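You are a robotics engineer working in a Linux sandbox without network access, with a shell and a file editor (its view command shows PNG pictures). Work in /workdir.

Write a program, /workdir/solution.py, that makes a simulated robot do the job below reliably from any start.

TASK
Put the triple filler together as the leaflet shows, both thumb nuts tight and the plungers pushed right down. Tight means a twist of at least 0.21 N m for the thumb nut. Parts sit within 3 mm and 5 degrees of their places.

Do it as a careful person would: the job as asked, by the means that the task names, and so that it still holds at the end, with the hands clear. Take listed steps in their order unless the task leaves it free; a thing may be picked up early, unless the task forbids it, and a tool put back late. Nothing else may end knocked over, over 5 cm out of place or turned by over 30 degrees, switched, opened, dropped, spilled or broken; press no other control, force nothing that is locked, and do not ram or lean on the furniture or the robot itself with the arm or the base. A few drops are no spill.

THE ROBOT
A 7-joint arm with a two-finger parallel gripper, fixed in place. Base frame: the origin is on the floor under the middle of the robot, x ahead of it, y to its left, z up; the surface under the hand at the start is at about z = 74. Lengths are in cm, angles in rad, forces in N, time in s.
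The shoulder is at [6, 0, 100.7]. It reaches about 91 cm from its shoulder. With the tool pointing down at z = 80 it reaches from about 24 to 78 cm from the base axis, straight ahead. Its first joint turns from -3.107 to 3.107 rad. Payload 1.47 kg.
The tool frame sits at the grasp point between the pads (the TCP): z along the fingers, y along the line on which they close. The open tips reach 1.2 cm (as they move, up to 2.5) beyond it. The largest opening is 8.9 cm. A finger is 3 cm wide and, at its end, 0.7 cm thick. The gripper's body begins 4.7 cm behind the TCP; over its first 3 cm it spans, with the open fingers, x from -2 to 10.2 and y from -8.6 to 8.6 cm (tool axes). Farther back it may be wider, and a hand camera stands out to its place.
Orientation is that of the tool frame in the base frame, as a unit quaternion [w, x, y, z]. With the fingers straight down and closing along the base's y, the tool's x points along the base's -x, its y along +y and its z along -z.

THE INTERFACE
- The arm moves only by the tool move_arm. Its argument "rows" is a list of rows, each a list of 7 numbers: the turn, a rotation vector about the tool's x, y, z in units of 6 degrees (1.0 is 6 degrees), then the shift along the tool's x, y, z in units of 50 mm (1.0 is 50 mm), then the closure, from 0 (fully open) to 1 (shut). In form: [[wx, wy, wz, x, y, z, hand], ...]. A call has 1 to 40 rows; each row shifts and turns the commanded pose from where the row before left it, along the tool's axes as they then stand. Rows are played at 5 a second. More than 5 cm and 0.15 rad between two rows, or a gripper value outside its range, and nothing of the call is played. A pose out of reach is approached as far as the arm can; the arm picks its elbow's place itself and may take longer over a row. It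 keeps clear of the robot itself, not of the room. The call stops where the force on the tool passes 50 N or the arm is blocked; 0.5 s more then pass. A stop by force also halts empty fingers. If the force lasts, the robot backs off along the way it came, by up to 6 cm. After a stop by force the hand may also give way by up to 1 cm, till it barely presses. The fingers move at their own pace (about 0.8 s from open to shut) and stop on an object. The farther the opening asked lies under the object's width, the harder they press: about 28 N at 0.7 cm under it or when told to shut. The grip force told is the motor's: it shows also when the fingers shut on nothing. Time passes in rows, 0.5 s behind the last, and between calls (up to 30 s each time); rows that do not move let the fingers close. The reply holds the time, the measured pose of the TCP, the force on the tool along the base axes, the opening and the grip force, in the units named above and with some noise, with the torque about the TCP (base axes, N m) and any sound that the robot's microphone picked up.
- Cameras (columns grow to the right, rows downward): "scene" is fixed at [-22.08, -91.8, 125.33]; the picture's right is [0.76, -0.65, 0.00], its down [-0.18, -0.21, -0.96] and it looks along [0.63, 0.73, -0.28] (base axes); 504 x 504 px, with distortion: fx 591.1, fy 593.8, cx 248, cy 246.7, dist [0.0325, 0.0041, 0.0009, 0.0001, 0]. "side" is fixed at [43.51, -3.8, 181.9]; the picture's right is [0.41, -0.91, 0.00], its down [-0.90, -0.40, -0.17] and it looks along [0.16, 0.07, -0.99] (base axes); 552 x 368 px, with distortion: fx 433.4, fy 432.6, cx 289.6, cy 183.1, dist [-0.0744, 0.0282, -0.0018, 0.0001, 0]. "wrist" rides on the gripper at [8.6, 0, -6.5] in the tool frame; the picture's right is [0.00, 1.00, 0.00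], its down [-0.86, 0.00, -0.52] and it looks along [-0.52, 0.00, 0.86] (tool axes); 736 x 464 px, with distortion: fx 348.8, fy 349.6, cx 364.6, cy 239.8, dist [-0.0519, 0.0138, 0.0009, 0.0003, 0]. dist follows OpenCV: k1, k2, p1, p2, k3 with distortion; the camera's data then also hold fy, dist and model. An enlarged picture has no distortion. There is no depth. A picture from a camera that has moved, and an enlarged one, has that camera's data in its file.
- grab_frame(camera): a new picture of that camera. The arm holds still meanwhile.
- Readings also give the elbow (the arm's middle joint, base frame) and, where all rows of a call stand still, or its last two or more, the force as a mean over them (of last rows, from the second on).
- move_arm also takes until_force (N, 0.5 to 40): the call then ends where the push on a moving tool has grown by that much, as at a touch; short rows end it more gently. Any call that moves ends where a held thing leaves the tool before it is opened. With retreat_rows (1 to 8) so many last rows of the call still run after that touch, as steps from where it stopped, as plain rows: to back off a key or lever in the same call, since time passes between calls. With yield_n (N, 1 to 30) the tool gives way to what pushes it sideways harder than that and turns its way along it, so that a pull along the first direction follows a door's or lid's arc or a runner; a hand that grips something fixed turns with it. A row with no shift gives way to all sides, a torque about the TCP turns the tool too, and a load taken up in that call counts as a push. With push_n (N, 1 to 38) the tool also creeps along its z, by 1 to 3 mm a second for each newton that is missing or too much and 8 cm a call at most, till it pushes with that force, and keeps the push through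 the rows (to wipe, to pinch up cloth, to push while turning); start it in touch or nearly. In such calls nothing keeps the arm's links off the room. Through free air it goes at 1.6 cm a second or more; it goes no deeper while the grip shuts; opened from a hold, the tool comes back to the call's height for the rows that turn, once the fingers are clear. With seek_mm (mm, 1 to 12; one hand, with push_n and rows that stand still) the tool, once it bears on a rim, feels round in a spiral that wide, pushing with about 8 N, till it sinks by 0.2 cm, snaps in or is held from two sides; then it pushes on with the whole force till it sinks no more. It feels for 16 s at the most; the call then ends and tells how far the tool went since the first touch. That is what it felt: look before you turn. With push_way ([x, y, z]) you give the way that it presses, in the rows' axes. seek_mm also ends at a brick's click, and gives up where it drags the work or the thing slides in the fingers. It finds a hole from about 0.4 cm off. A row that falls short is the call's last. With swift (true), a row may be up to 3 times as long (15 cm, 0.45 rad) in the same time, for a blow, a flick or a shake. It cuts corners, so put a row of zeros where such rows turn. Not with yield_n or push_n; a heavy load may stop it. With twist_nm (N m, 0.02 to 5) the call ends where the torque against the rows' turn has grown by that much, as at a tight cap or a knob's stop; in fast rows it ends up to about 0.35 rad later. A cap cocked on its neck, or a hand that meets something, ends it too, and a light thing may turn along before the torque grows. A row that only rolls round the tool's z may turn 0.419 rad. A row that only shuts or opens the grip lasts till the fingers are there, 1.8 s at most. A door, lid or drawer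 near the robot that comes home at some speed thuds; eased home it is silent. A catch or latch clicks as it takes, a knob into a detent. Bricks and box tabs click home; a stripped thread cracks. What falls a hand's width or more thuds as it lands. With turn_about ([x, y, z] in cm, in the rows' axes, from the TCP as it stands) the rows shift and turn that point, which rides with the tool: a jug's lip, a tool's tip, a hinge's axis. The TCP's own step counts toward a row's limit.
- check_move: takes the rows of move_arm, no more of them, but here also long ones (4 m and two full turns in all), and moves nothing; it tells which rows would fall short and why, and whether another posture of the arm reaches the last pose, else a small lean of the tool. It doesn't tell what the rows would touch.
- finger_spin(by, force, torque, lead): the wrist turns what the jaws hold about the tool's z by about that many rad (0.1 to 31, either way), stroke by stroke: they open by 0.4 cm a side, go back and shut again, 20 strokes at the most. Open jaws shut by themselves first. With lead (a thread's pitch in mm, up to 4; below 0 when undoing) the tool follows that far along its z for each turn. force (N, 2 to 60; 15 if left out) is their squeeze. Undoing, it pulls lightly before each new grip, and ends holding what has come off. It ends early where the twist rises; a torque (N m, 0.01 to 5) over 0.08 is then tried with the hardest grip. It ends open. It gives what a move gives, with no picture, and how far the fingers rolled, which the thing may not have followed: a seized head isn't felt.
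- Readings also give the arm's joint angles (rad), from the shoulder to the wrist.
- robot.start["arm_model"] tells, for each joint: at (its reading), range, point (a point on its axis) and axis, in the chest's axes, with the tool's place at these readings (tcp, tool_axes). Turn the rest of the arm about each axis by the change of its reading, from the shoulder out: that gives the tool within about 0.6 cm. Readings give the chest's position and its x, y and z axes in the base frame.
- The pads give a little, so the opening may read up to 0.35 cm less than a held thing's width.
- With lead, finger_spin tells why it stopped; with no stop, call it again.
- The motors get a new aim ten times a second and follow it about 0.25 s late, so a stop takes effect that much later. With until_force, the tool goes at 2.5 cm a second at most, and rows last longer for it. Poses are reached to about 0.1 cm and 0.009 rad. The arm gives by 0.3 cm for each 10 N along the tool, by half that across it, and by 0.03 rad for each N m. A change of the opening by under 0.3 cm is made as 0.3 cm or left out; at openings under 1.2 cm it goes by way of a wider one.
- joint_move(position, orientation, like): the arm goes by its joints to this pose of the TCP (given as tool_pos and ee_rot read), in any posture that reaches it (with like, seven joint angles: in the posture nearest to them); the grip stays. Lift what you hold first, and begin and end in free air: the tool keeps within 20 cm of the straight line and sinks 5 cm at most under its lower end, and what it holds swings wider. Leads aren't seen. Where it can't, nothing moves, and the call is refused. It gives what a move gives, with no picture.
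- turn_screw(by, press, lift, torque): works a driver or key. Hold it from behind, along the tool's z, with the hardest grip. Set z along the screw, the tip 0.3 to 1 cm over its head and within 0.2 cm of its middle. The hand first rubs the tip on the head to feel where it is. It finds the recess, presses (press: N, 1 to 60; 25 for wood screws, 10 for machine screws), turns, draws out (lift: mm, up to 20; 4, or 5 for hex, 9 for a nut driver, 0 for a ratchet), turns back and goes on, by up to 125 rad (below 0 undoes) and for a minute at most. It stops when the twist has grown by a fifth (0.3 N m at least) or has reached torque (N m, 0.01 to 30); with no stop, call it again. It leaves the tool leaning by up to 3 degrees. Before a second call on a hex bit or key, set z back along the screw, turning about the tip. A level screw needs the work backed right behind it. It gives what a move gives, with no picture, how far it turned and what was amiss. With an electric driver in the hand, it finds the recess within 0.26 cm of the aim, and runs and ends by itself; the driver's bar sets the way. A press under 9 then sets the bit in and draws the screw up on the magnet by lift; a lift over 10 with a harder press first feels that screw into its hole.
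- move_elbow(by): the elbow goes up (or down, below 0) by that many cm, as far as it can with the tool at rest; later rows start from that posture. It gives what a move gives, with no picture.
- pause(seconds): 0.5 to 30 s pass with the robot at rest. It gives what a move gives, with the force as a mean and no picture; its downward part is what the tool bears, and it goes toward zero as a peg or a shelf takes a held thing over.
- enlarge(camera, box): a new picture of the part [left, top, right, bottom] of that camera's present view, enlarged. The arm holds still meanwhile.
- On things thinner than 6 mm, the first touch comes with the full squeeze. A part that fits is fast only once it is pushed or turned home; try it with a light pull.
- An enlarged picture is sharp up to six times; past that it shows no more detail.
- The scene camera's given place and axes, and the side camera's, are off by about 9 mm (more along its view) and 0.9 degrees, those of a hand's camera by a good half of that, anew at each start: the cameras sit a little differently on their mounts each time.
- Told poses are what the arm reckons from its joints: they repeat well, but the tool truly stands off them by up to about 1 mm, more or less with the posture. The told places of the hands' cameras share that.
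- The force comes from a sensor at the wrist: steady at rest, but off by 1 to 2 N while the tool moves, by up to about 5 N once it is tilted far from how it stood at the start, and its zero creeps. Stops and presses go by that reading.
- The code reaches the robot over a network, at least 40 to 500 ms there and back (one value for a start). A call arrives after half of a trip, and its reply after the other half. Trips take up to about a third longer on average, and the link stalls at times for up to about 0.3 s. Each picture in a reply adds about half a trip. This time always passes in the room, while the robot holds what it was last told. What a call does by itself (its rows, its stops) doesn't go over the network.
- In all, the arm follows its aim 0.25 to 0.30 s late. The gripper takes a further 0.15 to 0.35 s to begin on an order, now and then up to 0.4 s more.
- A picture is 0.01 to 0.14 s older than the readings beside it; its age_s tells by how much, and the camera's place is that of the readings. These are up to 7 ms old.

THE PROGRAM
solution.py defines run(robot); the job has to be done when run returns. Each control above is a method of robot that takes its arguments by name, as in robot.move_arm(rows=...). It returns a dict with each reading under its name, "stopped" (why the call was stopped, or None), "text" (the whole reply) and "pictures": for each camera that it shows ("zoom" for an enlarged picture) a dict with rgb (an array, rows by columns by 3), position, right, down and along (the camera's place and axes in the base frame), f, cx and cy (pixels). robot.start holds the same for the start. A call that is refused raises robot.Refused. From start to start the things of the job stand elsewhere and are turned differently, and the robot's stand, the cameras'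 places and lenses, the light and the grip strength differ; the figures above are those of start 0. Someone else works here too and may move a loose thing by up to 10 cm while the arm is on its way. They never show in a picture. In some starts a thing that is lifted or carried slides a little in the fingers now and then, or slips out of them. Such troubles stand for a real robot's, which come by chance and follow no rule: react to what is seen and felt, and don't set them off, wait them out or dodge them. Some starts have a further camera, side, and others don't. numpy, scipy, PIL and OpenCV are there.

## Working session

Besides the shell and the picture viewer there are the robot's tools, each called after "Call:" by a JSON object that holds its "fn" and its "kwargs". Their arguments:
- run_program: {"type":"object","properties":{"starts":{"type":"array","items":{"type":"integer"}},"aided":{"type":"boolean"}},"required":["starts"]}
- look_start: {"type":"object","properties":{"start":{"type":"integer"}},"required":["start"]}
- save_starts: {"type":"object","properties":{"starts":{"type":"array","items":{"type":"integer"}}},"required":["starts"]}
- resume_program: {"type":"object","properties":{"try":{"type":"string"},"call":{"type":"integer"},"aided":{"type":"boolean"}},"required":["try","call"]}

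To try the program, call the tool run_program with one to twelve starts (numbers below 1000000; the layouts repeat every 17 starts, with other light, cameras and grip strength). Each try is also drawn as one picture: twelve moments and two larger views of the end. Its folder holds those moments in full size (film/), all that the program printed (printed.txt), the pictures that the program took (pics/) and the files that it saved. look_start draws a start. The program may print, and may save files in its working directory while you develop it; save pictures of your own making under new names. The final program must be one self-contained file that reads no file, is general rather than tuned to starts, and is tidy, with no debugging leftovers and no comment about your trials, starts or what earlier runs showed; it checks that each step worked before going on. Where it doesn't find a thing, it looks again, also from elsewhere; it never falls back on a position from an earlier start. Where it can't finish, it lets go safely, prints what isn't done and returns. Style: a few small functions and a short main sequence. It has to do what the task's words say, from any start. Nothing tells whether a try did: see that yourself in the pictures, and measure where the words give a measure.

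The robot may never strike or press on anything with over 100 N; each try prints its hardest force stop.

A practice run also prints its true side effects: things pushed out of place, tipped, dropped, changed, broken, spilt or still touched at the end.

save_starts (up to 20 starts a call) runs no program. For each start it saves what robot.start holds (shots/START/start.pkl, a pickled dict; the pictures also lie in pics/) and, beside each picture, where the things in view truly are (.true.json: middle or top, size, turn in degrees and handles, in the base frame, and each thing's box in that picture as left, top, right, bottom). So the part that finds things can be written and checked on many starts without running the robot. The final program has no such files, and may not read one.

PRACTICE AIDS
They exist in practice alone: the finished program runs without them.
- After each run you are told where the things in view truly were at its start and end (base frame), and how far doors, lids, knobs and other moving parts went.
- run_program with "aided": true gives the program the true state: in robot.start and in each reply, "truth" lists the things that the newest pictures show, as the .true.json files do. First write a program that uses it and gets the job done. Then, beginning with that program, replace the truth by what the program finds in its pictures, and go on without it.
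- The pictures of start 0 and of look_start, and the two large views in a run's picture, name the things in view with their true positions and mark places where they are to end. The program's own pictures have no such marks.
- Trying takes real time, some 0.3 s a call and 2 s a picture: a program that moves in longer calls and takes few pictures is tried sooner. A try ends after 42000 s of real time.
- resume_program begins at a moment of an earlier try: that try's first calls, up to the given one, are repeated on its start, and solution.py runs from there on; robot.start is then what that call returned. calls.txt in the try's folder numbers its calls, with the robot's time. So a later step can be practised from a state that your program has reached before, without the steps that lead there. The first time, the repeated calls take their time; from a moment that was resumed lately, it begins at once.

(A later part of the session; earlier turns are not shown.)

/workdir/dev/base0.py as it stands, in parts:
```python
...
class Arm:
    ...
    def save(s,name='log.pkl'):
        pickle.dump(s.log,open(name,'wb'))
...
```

Call:
{"fn": "run_program", "kwargs": {"starts": [6], "aided": true}}

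```text
start 6: the program ran to its end; ended at 61 s after 70 calls; force stops 0; side effects: none; picture: runs/003_start6/film.png
truly, at the start (base frame, cm): filler stand middle [63.8, -0.2, 81.1], turned -88.0 degrees; filler nozzle middle [52.2, 35.4, 76.0], turned -97.0 degrees; filler barrel middle [51.2, -7.5, 77.0], turned 148.0 degrees; filler plunger middle [59.3, 40.8, 78.2], turned -119.0 degrees; filler nozzle middle [81.8, 25.8, 76.0], turned -116.0 degrees; filler barrel middle [51.4, -27.0, 77.0], turned 39.0 degrees; filler plunger middle [67.8, 29.6, 78.8], turned -108.0 degrees; filler nozzle middle [50.6, 18.3, 76.0], turned -72.0 degrees; filler barrel middle [73.9, -10.8, 77.0], turned 139.0 degrees; filler plunger middle [58.9, 16.2, 78.2], turned 106.0 degrees; clamp plate middle [68.5, -28.1, 75.9], turned -79.0 degrees; thumb nut middle [76.4, 8.3, 74.7], turned 31.0 degrees; thumb nut middle [74.8, 2.3, 74.7], turned 136.0 degrees
truly, at the end (base frame, cm): filler stand middle [63.8, -0.2, 81.1], turned -88.0 degrees; filler nozzle middle [52.2, 35.4, 76.0], turned -97.0 degrees; filler barrel middle [51.2, -7.5, 77.0], turned 148.0 degrees; filler plunger middle [59.3, 40.8, 78.2], turned -119.0 degrees; filler nozzle middle [81.8, 25.8, 76.0], turned -116.0 degrees; filler barrel middle [51.4, -27.0, 77.0], turned 39.0 degrees; filler plunger middle [67.8, 29.6, 78.8], turned -108.0 degrees; filler nozzle middle [50.6, 18.3, 76.0], turned -72.0 degrees; filler barrel middle [73.9, -10.8, 77.0], turned 139.0 degrees; filler plunger middle [58.9, 16.2, 78.2], turned 106.0 degrees; clamp plate middle [68.5, -28.1, 75.9], turned -79.0 degrees; thumb nut middle [76.4, 8.3, 74.7], turned 31.0 degrees; thumb nut middle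 [74.8, 2.3, 74.7], turned 136.0 degrees; plate rest middle [68.5, -28.1, 74.8], turned -79.0 degrees
.52, -0.962, 2.41, -0.613, 0.827, -2.691] 20.6
go [ 62.83 -13.92  96.63] err [-7.49  8.11 -0.12] [1.465e+01 1.000e-02 4.804e+01] None [0.0, 0.5, -0.1] 8.84 [1.826, -1.754, -0.998, 2.051, -1.494, 1.862, -3.061] 22.6
go [62.83 13.52 96.63] err [-0.04 -0.08  0.04] [ 0.23 -0.14  0.17] None [0.0, 0.1, 0.1] 8.84 [2.702, -1.302, -1.304, 1.347, -1.567, 2.115, -0.749] 26.8
go [ 62.4   -0.2  101.31] err [-0.02  0.04 -0.01] [-0.21  0.06 -0.15] None [0.0, 0.4, 0.0] 8.84 [2.632, -1.276, -1.187, 0.869, -1.414, 2.316, -2.632] 30.1
go [51.72 18.3  96.36] err [ 0.05  0.01 -0.09] [ 0.65 -0.19  0.25] None [-0.2, 0.3, 0.3] 8.84 [2.683, -1.501, -1.114, 1.386, -1.182, 2.243, -1.979] 32.2
go [34.82 18.3  88.91] err [-0.03  0.06  0.04] [-0.16 -0.27  0.28] None [0.1, 0.0, 0.2] 8.84 [2.112, -1.662, -1.117, 2.859, -1.709, 1.892, -1.435] 34.7
go [53.32 35.4  96.36] err [ 0.08  0.02 -0.09] [ 0.05  0.4  -0.22] None [0.0, 0.1, 0.1] 8.84 [0.614, 0.85, -0.15, 0.796, 0.312, 1.859, -2.615] 39.4
go [36.42 35.4  88.91] err [-0.03  0.02 -0.02] [-0.39  0.09 -0.13] None [-0.1, 0.0, -0.1] 8.84 [1.11, -0.035, -0.124, 2.426, -0.853, 0.604, -1.478] 41.7
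go [60.02 16.2  98.56] err [-0.11 -0.16  0.09] [ 0.27 -0.19  0.41] None [0.0, 0.3, 0.1] 8.84 [0.457, 0.78, -0.438, 0.876, 0.349, 1.929, -3.002] 44.4
go [43.12 16.2  91.11] err [-0.01  0.12  0.01] [-0.02 -0.27  0.36] None [0.1, -0.1, 0.1] 8.84 [0.635, -0.379, -0.211, 2.742, -0.86, 0.387, -1.969] 46.8
go [67.62  8.3  93.1 ] err [ 0.09  0.1  -0.1 ] [ 0.1   0.23 -0.35] None [-0.3, 0.5, 0.0] 8.84 [0.286, 0.482, -0.183, 1.532, 0.084, 1.04, -3.058] 49.2
go [60.62  8.3  87.61] err [-0.06 -0.04  0.07] [ 0.17 -0.02  0.19] None [-0.3, -0.1, -0.1] 8.84 [0.482, 0.18, -0.347, 2.353, -0.265, 0.087, -2.723] 50.9
go [ 52.52 -27.    97.36] err [ 0.07 -0.14  0.05] [-0.56 -0.43 -0.11] None [-0.2, 0.4, 0.4] 8.84 [-1.127, 1.229, 1.744, 1.122, -1.285, 2.257, -3.061] 54.2
go [ 35.62 -27.    89.91] err [1.14 0.15 0.53] [ 0.27  3.98 -0.31] None [-0.3, 0.0, -0.2] 8.84 [-2.353, 2.058, 1.977, 2.546, -1.59, 1.724, -3.063] 56.8
go [ 59.72 -28.1   94.3 ] err [ 0.02 -0.05 -0.04] [0.   0.23 0.  ] None [-0.2, -0.1, -0.1] 8.84 [-1.377, 1.375, 1.827, 1.487, -1.407, 1.745, -2.986] 59.1
go [ 52.72 -28.1   88.81] err [-0.01 -0.08 -0.02] [0.06 0.09 0.22] None [0.0, 0.0, -0.1] 8.84 [-1.963, 1.707, 1.775, 2.183, -1.677, 1.288, -2.929] 61.0
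would fall short: row 1 (row 1: joint 7 at its end (1 is at the shoulder); short by 14.3 cm and 0.0 rad; no clear posture reaches the last pose from here)
```

```bash
cd /workdir; head -c 3500 runs/003_start6/printed.txt; cat > dev/sheet.py <<'EOF'
import pickle,cv2,numpy as np,sys
def sheet(ims,out,cols=3,size=None,tags=None):
    H=max(i.shape[0] for i in ims); W=max(i.shape[1] for i in ims)
    L=[]
    for k,r in enumerate(ims):
        im=np.zeros((H,W,3),np.uint8); im[:r.shape[0],:r.shape[1]]=r[:,:,::-1]
        if size: im=cv2.resize(im,None,fx=size,fy=size,interpolation=cv2.INTER_AREA)
        if tags: cv2.putText(im,str(tags[k]),(5,20),0,0.6,(0,0,255),2)
        L.append(im)
    L+=[L[0]*0]*((-len(L))%cols)
    cv2.imwrite(out,np.vstack([np.hstack(L[i:i+cols]) for i in range(0,len(L),cols)]))
if __name__=='__main__':
    z=pickle.load(open(sys.argv[1],'rb'))
    idx=list(range(len(z)))
    idx=eval('idx['+sys.argv[2]+']') if ':' in sys.argv[2] else eval('['+sys.argv[2]+']')
    sheet([z[i]['rgb'] for i in idx],sys.argv[5] if len(sys.argv)>5 else 'pics/z.png',int(sys.argv[3]),float(sys.argv[4]),[f"{i} {z[i].get('tag','')}" for i in idx])
EOF
python3 dev/sheet.py runs/003_start6/log.pkl 0,1,4,5,6,7,8,9,12 3 0.8;python3 dev/sheet.py runs/003_start6/log.pkl 13: 4 0.6 pics/z2.png; ls runs/003_start6/pics | wc -l; ls runs/003_start6/pics | head -30
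```

```text
['Refused', 'start']
go [ 40  10 100] err [-0.07  0.01 -0.04] [0.   0.11 0.  ] None [-0.1, 0.1, 0.0] 8.88 [0.766, -0.456, -0.41, 2.344, -0.187, 1.225, -2.684] 2.2
1.269958734512329 time: 2.2
tool_pos: [39.93, 10.01, 99.96]
ee_rot: [-0.001, 0.0, 1.0, 0.0]
contact_force: [-0.1, 0.1, 0.0]
ft_torque: [-0.03, -0.01, 0.0]
gripper_width: 8.88
grasp_force: 0.0
joint angles: [0.766, -0.456, -0.41, 2.344, -0.187, 1.225, -2.684]
elbow: [1.3, -7.39, 129.09]
joints allow a turn about the tool's z of: [6.283, -1.396]
chest position: [0.02, -0.0, 100.68]
chest axes: [[1.0, -0.0001, 0.0], [0.0001, 1.0, 0.0], [0.0, 0.0, 1.0]] dict_keys(['stopped', 'text', 'time', 'tool_pos', 'ee_rot', 'contact_force', 'ft_torque', 'gripper_width', 'grasp_force', 'joint angles', 'elbow', "joints allow a turn about the tool's z of", 'chest position', 'chest axes', 'truth', 'pictures']) <class 'dict'> []
go [ 40.  25. 106.] err [ 0.02  0.06 -0.03] [ 0.22 -0.35  0.22] None [-0.2, 0.1, 0.0] 8.88 [0.768, -0.19, -0.117, 1.976, -0.028, 1.358, -1.632] 4.2
8.9 0.0 8.88 0.1 5.1
pic 1.3684136867523193
6 0.3258426966292135 6.01 0.0 6.8
pic 1.0109398365020752
4.5 0.4943820224719101 4.47 0.1 8.4
pic 1.1189851760864258
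3 0.6629213483146068 3.0 0.0 9.9
pic 1.0925977230072021
0 1.0 0.0 19.2 11.6
pic 1.1603593826293945
go [ 40.01  25.03 105.98] err [ 0.05 -0.02  0.01] [ 0.16 -0.43 -0.13] None [0.2, -0.1, 0.0] 3.0 [1.52, -0.29, -0.77, 1.981, -0.208, 1.368, -3.054] 16.5
go [50.05 -0.2  96.63] err [-0.14 -0.15 -0.09] [-0.19  0.39  0.26] None [0.1, -0.3, 0.1] 8.84 [1.031, -0.52, -0.962, 2.41, -0.613, 0.827, -2.691] 20.6
go [ 62.83 -13.92  96.63] err [-7.49  8.11 -0.12] [1.465e+01 1.000e-02 4.804e+01] None [0.0, 0.5, -0.1] 8.84 [1.826, -1.754, -0.998, 2.051, -1.494, 1.862, -3.061] 22.6
go [62.83 13.52 96.63] err [-0.04 -0.08  0.04] [ 0.23 -0.14  0.17] None [0.0, 0.1, 0.1] 8.84 [2.702, -1.302, -1.304, 1.347, -1.567, 2.115, -0.749] 26.8
go [ 62.4   -0.2  101.31] err [-0.02  0.04 -0.01] [-0.21  0.06 -0.15] None [0.0, 0.4, 0.0] 8.84 [2.632, -1.276, -1.187, 0.869, -1.414, 2.316, -2.632] 30.1
go [51.72 18.3  96.36] err [ 0.05  0.01 -0.09] [ 0.65 -0.19  0.25] None [-0.2, 0.3, 0.3] 8.84 [2.683, -1.501, -1.114, 1.386, -1.182, 2.243, -1.979] 32.2
go [34.82 18.3  88.91] err [-0.03  0.06  0.04] [-0.16 -0.27  0.28] None [0.1, 0.0, 0.2] 8.84 [2.112, -1.662, -1.117, 2.859, -1.709, 1.892, -1.435] 34.7
go [53.32 35.4  96.36] err [ 0.08  0.02 -0.09] [ 0.05  0.4  -0.22] None [0.0, 0.1, 0.1] 8.84 [0.614, 0.85, -0.15, 0.796, 0.312, 1.859, -2.615] 39.4
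go [36.42 35.4  88.91] err [-0.03  0.02 -0.02] [-0.39  0.09 -0.13] None [-0.1, 0.0, -0.1] 8.84 [1.11, -0.035, -0.124, 2.426, -0.853, 0.604, -1.478] 41.7
go [60.02 16.2  98.56] err [-0.11 -0.16  0.09] [ 0.27 -0.19  0.41] None [0.0, 0.3, 0.1] 8.84 [0.457, 0.78, -0.438, 0.876, 0.349, 1.929, -3.002] 44.4
go [43.12 16.2  91.11] err [-0.01  0.12  0.01] [-0.02 -0.27  0.36] None [0.1, -0.1, 0.1] 8.84 [0.635, -0.379, -0.211, 2.742, -0.86, 0.387, -1.969] 46.8
go [67.62  8.3  93.1 ] err [ 0.09  0.1  -0.1 ] [ 0.1   0.23 -0.35] None [-0.3, 0.5, 0.0] 8.84 [0.286, 0.482, -0.183, 1.532, 0.084, 1.04, -3.058] 49.2
go [60.62  8.3  87.61] err [-0.06 -0.04  0.07] [ 0.17 -0.02  0.19] None [-0.3, -0.1, -0.1] 8.84 [0.482, 0.18, -0.347, 2.353, -0.265, 0.087, -2.723] 50.9
go [ 52.52 -27.    97.36] err [ 0.07 -0.14  0.05] [-0.56 -0.43 -0.11] None [-0.2, 0.4, 0.4] 8.84 [-1.127, 1.229, 1.744, 1.122, -1.285, 2.257, -3.061] 54.2
go [ 35.62 -27.    89.91] err [1.14 0.15 0.53] [ 0.27  3.98 -0.31] No92
000_scene.json
000_scene.png
000_side.json
000_side.png
000_wrist.json
000_wrist.png
005_zoom.json
005_zoom.png
006_wrist.json
006_wrist.png
008_zoom.json
008_zoom.png
009_wrist.json
009_wrist.png
011_zoom.json
011_zoom.png
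012_wrist.json
012_wrist.png
014_zoom.json
014_zoom.png
015_wrist.json
015_wrist.png
018_zoom.json
018_zoom.png
019_wrist.json
019_wrist.png
023_zoom.json
023_zoom.png
026_wrist.json
026_wrist.png
```

View /workdir/pics/z.png

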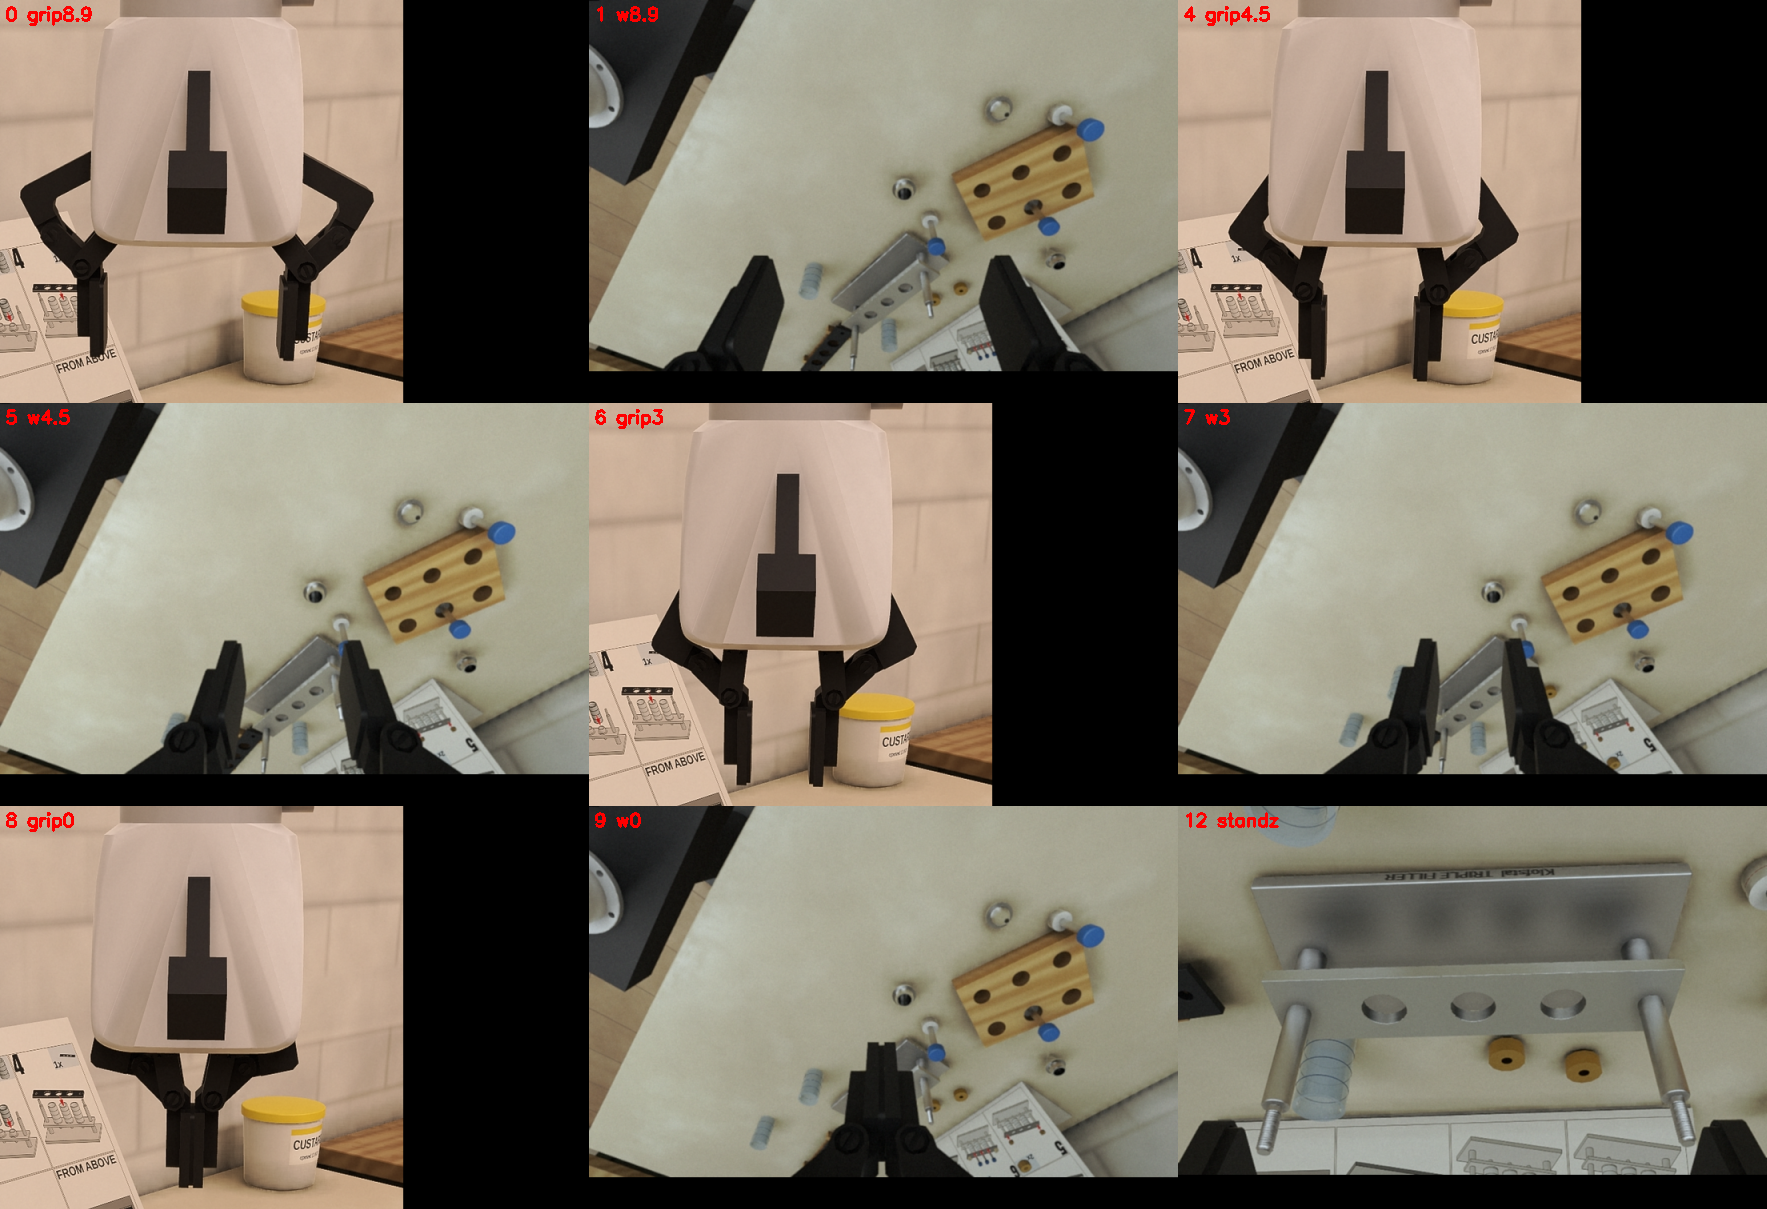

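View /workdir/pics/z2.png

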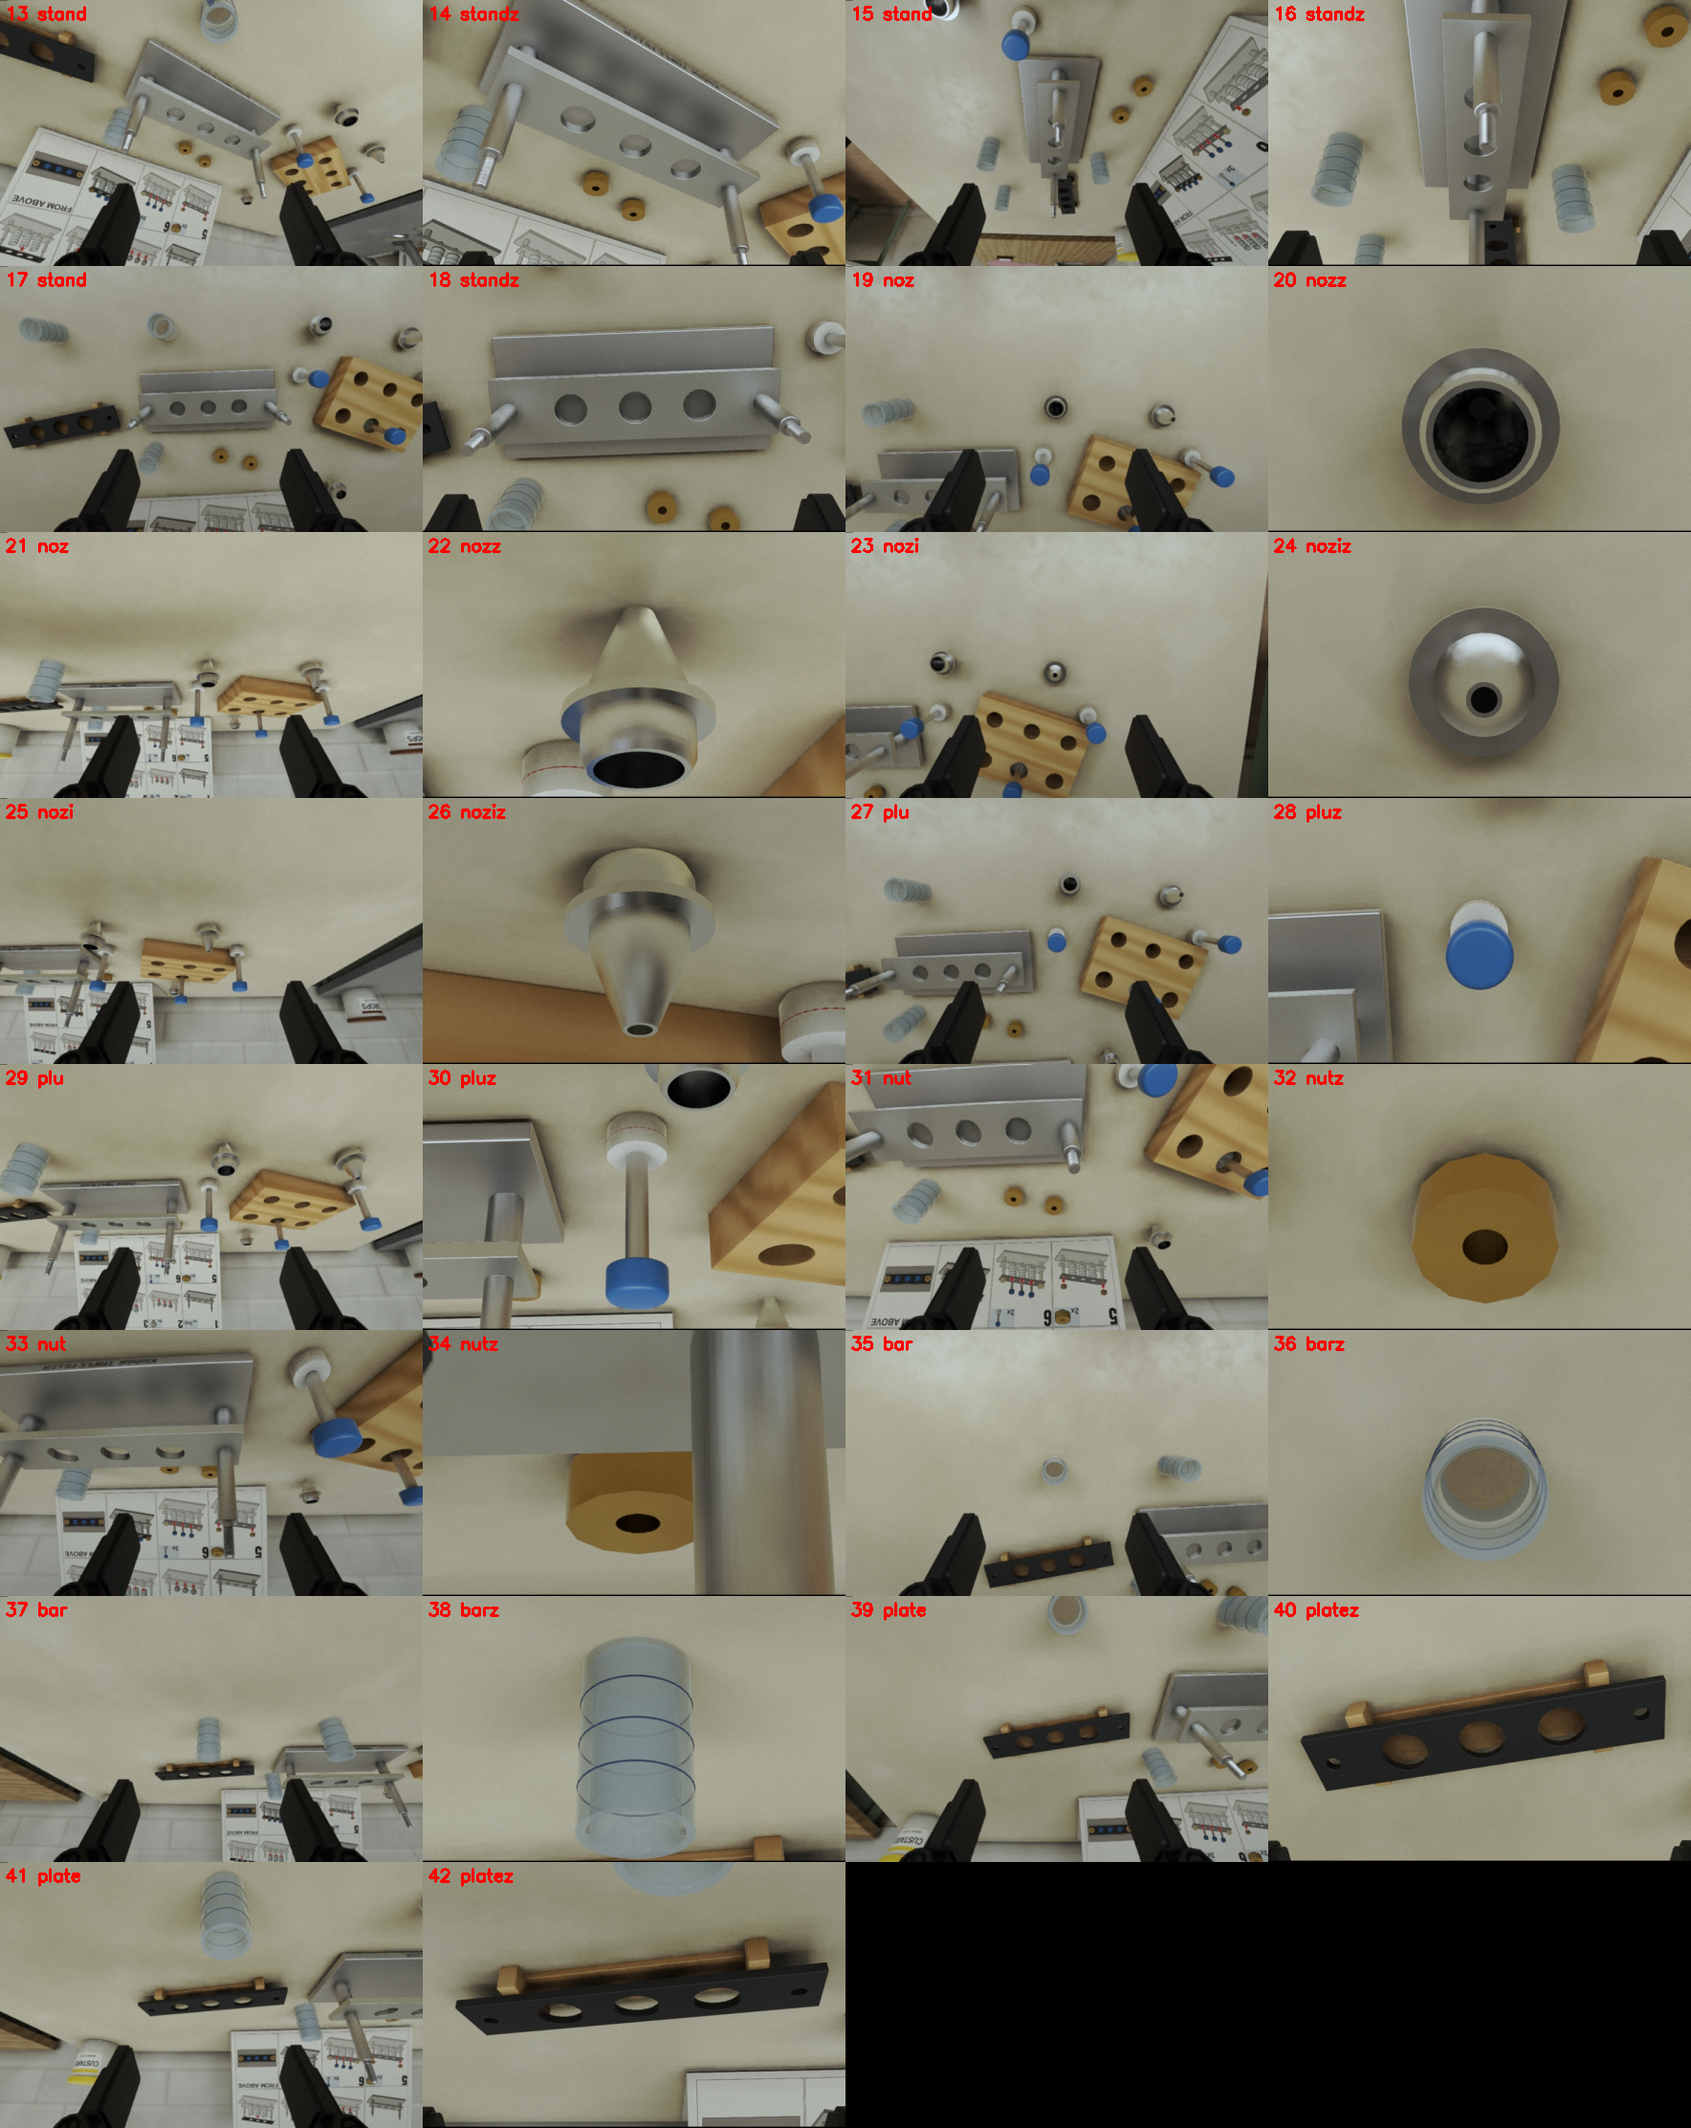

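```bash
cd /workdir && python3 -c "
import pickle,json,numpy as np
from scipy.spatial.transform import Rotation as Rot
for s in range(17):
    d=pickle.load(open(f'shots/{s}/start.pkl','rb')); c=d['pictures']['wrist']
    R=Rot.from_quat(d['ee_rot'],scalar_first=True).as_matrix()
    print(s,c['rgb'].shape,c['f'],c['fy'],c['cx'],c['cy'],c['dist'],c['model'],np.round(R.T@(c['position']-d['tool_pos']),2),np.round(R.T@c['along'],3), np.median(c['rgb'].reshape(-1,3),0))
z=pickle.load(open('runs/003_start6/log.pkl','rb'))
for i,c in enumerate(z): print(i,c['tag'],c['f'],c.get('fy'),c['cx'],c['cy'],c['rgb'].shape)
" | head -40; python3 dev/sheet.py runs/003_start6/log.pkl 10,22,30,38 2 1
```

```text
0 (464, 736, 3) 348.8 349.6 364.6 239.8 [-0.0519  0.0138  0.0009  0.0003  0.    ] radial [ 8.56  0.04 -6.41] [-0.516 -0.002  0.856] [180. 166. 131.]
1 (464, 736, 3) 348.8 349.6 364.6 239.8 [-0.0519  0.0138  0.0009  0.0003  0.    ] radial [ 8.55  0.06 -6.43] [-0.516 -0.002  0.857] [155. 138. 104.]
2 (464, 736, 3) 348.8 349.6 364.6 239.8 [-0.0519  0.0138  0.0009  0.0003  0.    ] radial [ 8.52  0.02 -6.45] [-0.517  0.     0.856] [163. 156. 137.]
3 (464, 736, 3) 348.8 349.6 364.6 239.8 [-0.0519  0.0138  0.0009  0.0003  0.    ] radial [ 8.54  0.   -6.46] [-0.519  0.     0.855] [178. 154. 117.]
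4 (464, 736, 3) 348.8 349.6 364.6 239.8 [-0.0519  0.0138  0.0009  0.0003  0.    ] radial [ 8.55  0.04 -6.46] [-0.518 -0.     0.856] [181. 169. 143.]
5 (464, 736, 3) 348.8 349.6 364.6 239.8 [-0.0519  0.0138  0.0009  0.0003  0.    ] radial [ 8.51  0.05 -6.44] [-0.517 -0.     0.856] [159. 148. 121.]
6 (464, 736, 3) 348.8 349.6 364.6 239.8 [-0.0519  0.0138  0.0009  0.0003  0.    ] radial [ 8.56  0.04 -6.43] [-0.516 -0.001  0.857] [152. 150. 131.]
7 (464, 736, 3) 348.8 349.6 364.6 239.8 [-0.0519  0.0138  0.0009  0.0003  0.    ] radial [ 8.52  0.06 -6.46] [-0.517 -0.001  0.856] [158. 144. 115.]
8 (464, 736, 3) 348.8 349.6 364.6 239.8 [-0.0519  0.0138  0.0009  0.0003  0.    ] radial [ 8.57  0.04 -6.44] [-0.517 -0.001  0.856] [149. 138. 112.]
9 (464, 736, 3) 348.8 349.6 364.6 239.8 [-0.0519  0.0138  0.0009  0.0003  0.    ] radial [ 8.55  0.01 -6.41] [-0.518  0.002  0.856] [147. 136. 103.]
10 (464, 736, 3) 348.8 349.6 364.6 239.8 [-0.0519  0.0138  0.0009  0.0003  0.    ] radial [ 8.52  0.03 -6.44] [-0.518 -0.001  0.856] [187. 178. 153.]
11 (464, 736, 3) 348.8 349.6 364.6 239.8 [-0.0519  0.0138  0.0009  0.0003  0.    ] radial [ 8.57  0.02 -6.43] [-0.518  0.002  0.856] [181. 168. 134.]
12 (464, 736, 3) 348.8 349.6 364.6 239.8 [-0.0519  0.0138  0.0009  0.0003  0.    ] radial [ 8.57  0.04 -6.46] [-0.516 -0.001  0.857] [165. 153. 120.]
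13 (464, 736, 3) 348.8 349.6 364.6 239.8 [-0.0519  0.0138  0.0009  0.0003  0.    ] radial [ 8.55  0.03 -6.42] [-0.517 -0.001  0.856] [165. 155. 123.]
14 (464, 736, 3) 348.8 349.6 364.6 239.8 [-0.0519  0.0138  0.0009  0.0003  0.    ] radial [ 8.57  0.   -6.4 ] [-0.517 -0.001  0.856] [191. 178. 155.]
15 (464, 736, 3) 348.8 349.6 364.6 239.8 [-0.0519  0.0138  0.0009  0.0003  0.    ] radial [ 8.53  0.04 -6.47] [-0.517  0.001  0.856] [183. 164. 132.]
16 (464, 736, 3) 348.8 349.6 364.6 239.8 [-0.0519  0.0138  0.0009  0.0003  0.    ] radial [ 8.57  0.04 -6.43] [-0.516 -0.     0.856] [147. 133.  96.]
0 grip8.9 1464.4 None 144.1 590.7 (504, 504, 3)
1 w8.9 348.8 349.6 364.6 239.8 (464, 736, 3)
2 grip6 1464.4 None 144.1 590.7 (504, 504, 3)
3 w6 348.8 349.6 364.6 239.8 (464, 736, 3)
4 grip4.5 1464.4 None 144.1 590.7 (504, 504, 3)
5 w4.5 348.8 349.6 364.6 239.8 (464, 736, 3)
6 grip3 1464.4 None 144.1 590.7 (504, 504, 3)
7 w3 348.8 349.6 364.6 239.8 (464, 736, 3)
8 grip0 1464.4 None 144.1 590.7 (504, 504, 3)
9 w0 348.8 349.6 364.6 239.8 (464, 736, 3)
10 gripside 1050.9 None 175.6 439.5 (504, 504, 3)
11 stand 348.8 349.6 364.6 239.8 (464, 736, 3)
12 standz 731.9 None 367.1 225.9 (461, 736, 3)
13 stand 348.8 349.6 364.6 239.8 (464, 736, 3)
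14 standz 664.8 None 379.9 285.7 (461, 736, 3)
15 stand 348.8 349.6 364.6 239.8 (464, 736, 3)
16 standz 731.6 None 366.1 234.5 (461, 736, 3)
17 stand 348.8 349.6 364.6 239.8 (464, 736, 3)
18 standz 728.1 None 372.5 231.1 (461, 736, 3)
19 noz 348.8 349.6 364.6 239.8 (464, 736, 3)
20 nozz 2298.4 None 358.7 235.5 (461, 736, 3)
21 noz 348.8 349.6 364.6 239.8 (464, 736, 3)
22 nozz 2298.4 None 378.3 242.5 (461, 736, 3)
```

View /workdir/pics/z.png

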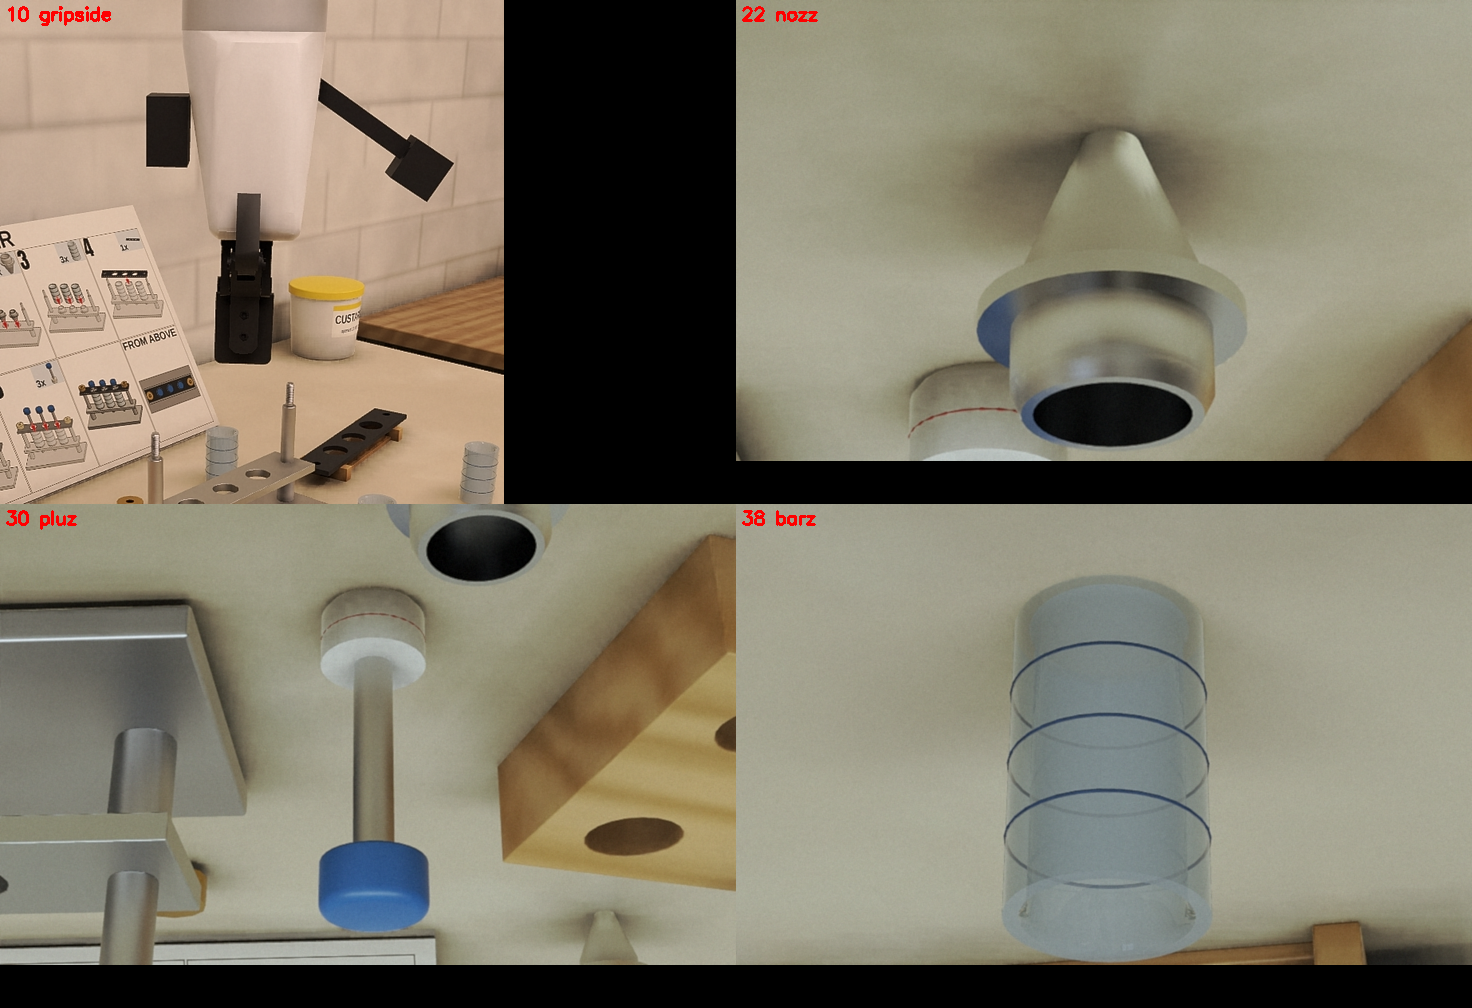

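```bash
cd /workdir && cat > dev/siftcal.py <<'EOF'
import pickle,cv2,numpy as np,itertools,sys
from scipy.spatial.transform import Rotation as Rot
from scipy.optimize import least_squares
def pose(c,m):
    R=Rot.from_matrix(np.c_[c['right'],c['down'],c['along']]).as_matrix()
    return c['position']+R@m[:3], R@Rot.from_rotvec(m[3:6]).as_matrix()
def K(c): return np.array([[c['f'],0,c['cx']],[0,c.get('fy',c['f']),c['cy']],[0,0,1.]])
def proj(c,m,P):
    p,R=pose(c,m); X=(np.atleast_2d(P)-p)@R
    return cv2.projectPoints(X.astype(float),np.zeros(3),np.zeros(3),K(c),np.array(c.get('dist',[0]*5),float))[0][:,0]
def ray(c,m,uv):
    p,R=pose(c,m); n=cv2.undistortPoints(np.array(uv,float).reshape(-1,1,2),K(c),np.array(c.get('dist',[0]*5),float))[:,0]
    d=np.c_[n,np.ones(len(n))]@R.T
    return p,d/np.linalg.norm(d,axis=1)[:,None]
def cal(z):
    sift=cv2.SIFT_create(1500); F=[]
    for c in z:
        k,d=sift.detectAndCompute(cv2.cvtColor(c['rgb'],cv2.COLOR_RGB2GRAY),None)
        F.append((np.array([x.pt for x in k])-.25,d))
    M=[]; m=np.zeros(6)
    def err(m,i,j,a,b):
        p,u=ray(z[i],m,a); q,v=ray(z[j],m,b); n=np.cross(u,v); s=np.linalg.norm(n,axis=1)
        return (n@(q-p))/s, s
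    for i,j in itertools.combinations(range(len(z)),2):
        if F[i][1] is None or F[j][1] is None or min(len(F[i][1]),len(F[j][1]))<5 or np.linalg.norm(z[i]['position']-z[j]['position'])<5: continue
        g=[a for a,b in cv2.BFMatcher().knnMatch(F[i][1],F[j][1],k=2) if a.distance<.7*b.distance]
        if len(g)<4: continue
        a=F[i][0][[x.queryIdx for x in g]]; b=F[j][0][[x.trainIdx for x in g]]
        e,s=err(m,i,j,a,b); ok=(abs(e)<2)&(s>.15)
        if ok.sum()>3: M.append((i,j,a[ok],b[ok]))
    f=lambda m: np.concatenate([err(m,*x)[0] for x in M])
    for sc in (.5,.15,.05):
        r=least_squares(f,m,loss='cauchy',f_scale=sc,x_scale=[1,1,1,.03,.03,.03]); m=r.x
    e=f(m); print(len(e),np.median(abs(e)),m[:3],np.degrees(m[3:]), np.sqrt(np.diag(np.linalg.inv(r.jac.T@r.jac)))*.05)
    return m
if __name__=='__main__':
    z=pickle.load(open(sys.argv[1],'rb'))
    m=cal([c for c in z if c['rgb'].shape[1]==736]); np.save(sys.argv[2],m)
EOF
python3 dev/siftcal.py runs/003_start6/log.pkl dev/m6.npy
cat > dev/ortho.py <<'EOF'
import sys; sys.path.insert(0,'dev')
from siftcal import *
def ortho(c,m,O,ex,ey,xr,yr,s,grid=1.):
    xs=np.arange(xr[0],xr[1],1/s); ys=np.arange(yr[1],yr[0],-1/s)
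    X,Y=np.meshgrid(xs,ys); P=np.array(O)+X[...,None]*ex+Y[...,None]*ey
    uv=proj(c,m,P.reshape(-1,3)).reshape(*X.shape,2).astype(np.float32)
    im=cv2.remap(c['rgb'],uv[...,0],uv[...,1],cv2.INTER_CUBIC); ov=im.copy()
    for x in np.arange(np.ceil(xr[0]/grid)*grid,xr[1],grid):
        u=int(round((x-xr[0])*s)); cv2.line(ov,(u,0),(u,9999),(255,0,0),1); cv2.putText(ov,'%g'%x,(u+2,im.shape[0]-4),0,.4,(255,255,255),1); cv2.putText(im,'%g'%x,(u+2,im.shape[0]-4),0,.4,(255,255,255),1)
    for y in np.arange(np.ceil(yr[0]/grid)*grid,yr[1],grid):
        v=int(round((yr[1]-y)*s)); cv2.line(ov,(0,v),(9999,v),(255,0,0),1); cv2.putText(ov,'%g'%y,(2,v-2),0,.4,(255,255,255),1); cv2.putText(im,'%g'%y,(2,v-2),0,.4,(255,255,255),1)
    return cv2.addWeighted(im,.65,ov,.35,0)
def side(c,m,O,xr,yr,s,grid=1.):
    p,R=pose(c,m); d=np.array(O)-p; ex=np.cross(d,[0,0,1.]); ex/=np.linalg.norm(ex)
    return ortho(c,m,O,ex,np.array([0,0,1.]),xr,yr,s,grid)
EOF
python3 - <<'EOF'
import sys; sys.path.insert(0,'dev')
from ortho import *; from sheet import sheet
z=pickle.load(open('runs/003_start6/log.pkl','rb')); m=np.load('dev/m6.npy')
sheet([side(z[22],m,[50.6,18.3,74],(-2.5,2.5),(-.5,5),120,.5),side(z[26],m,[52.2,35.4,74],(-2.5,2.5),(-.8,4.7),120,.5),side(z[30],m,[58.9,16.2,74],(-3,3),(-1,9.5),64,.5),side(z[38],m,[51.4,-27,74],(-3,3),(-1,7),80,.5)],'pics/z.png',2)
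a=np.radians(-88); ex=np.array([np.cos(a),np.sin(a),0]); ey=np.cross([0,0,1.],ex)
sheet([ortho(z[12],m,[63.8,-.2,74],ex,np.array([0,0,1.]),(-13,13),(-4,15),50),ortho(z[18],m,[63.8,-.2,79.4],ex,ey,(-13,13),(-7,7),50)],'pics/z2.png',1)
EOF
```

```text
3513 0.10745884033246138 [-0.09290997 -0.26536505 -0.9390858 ] [ 0.26255953  0.18526479 -0.11959052] [0.01679544 0.0188093  0.01587845 0.00018545 0.00028078 0.00012976]
```

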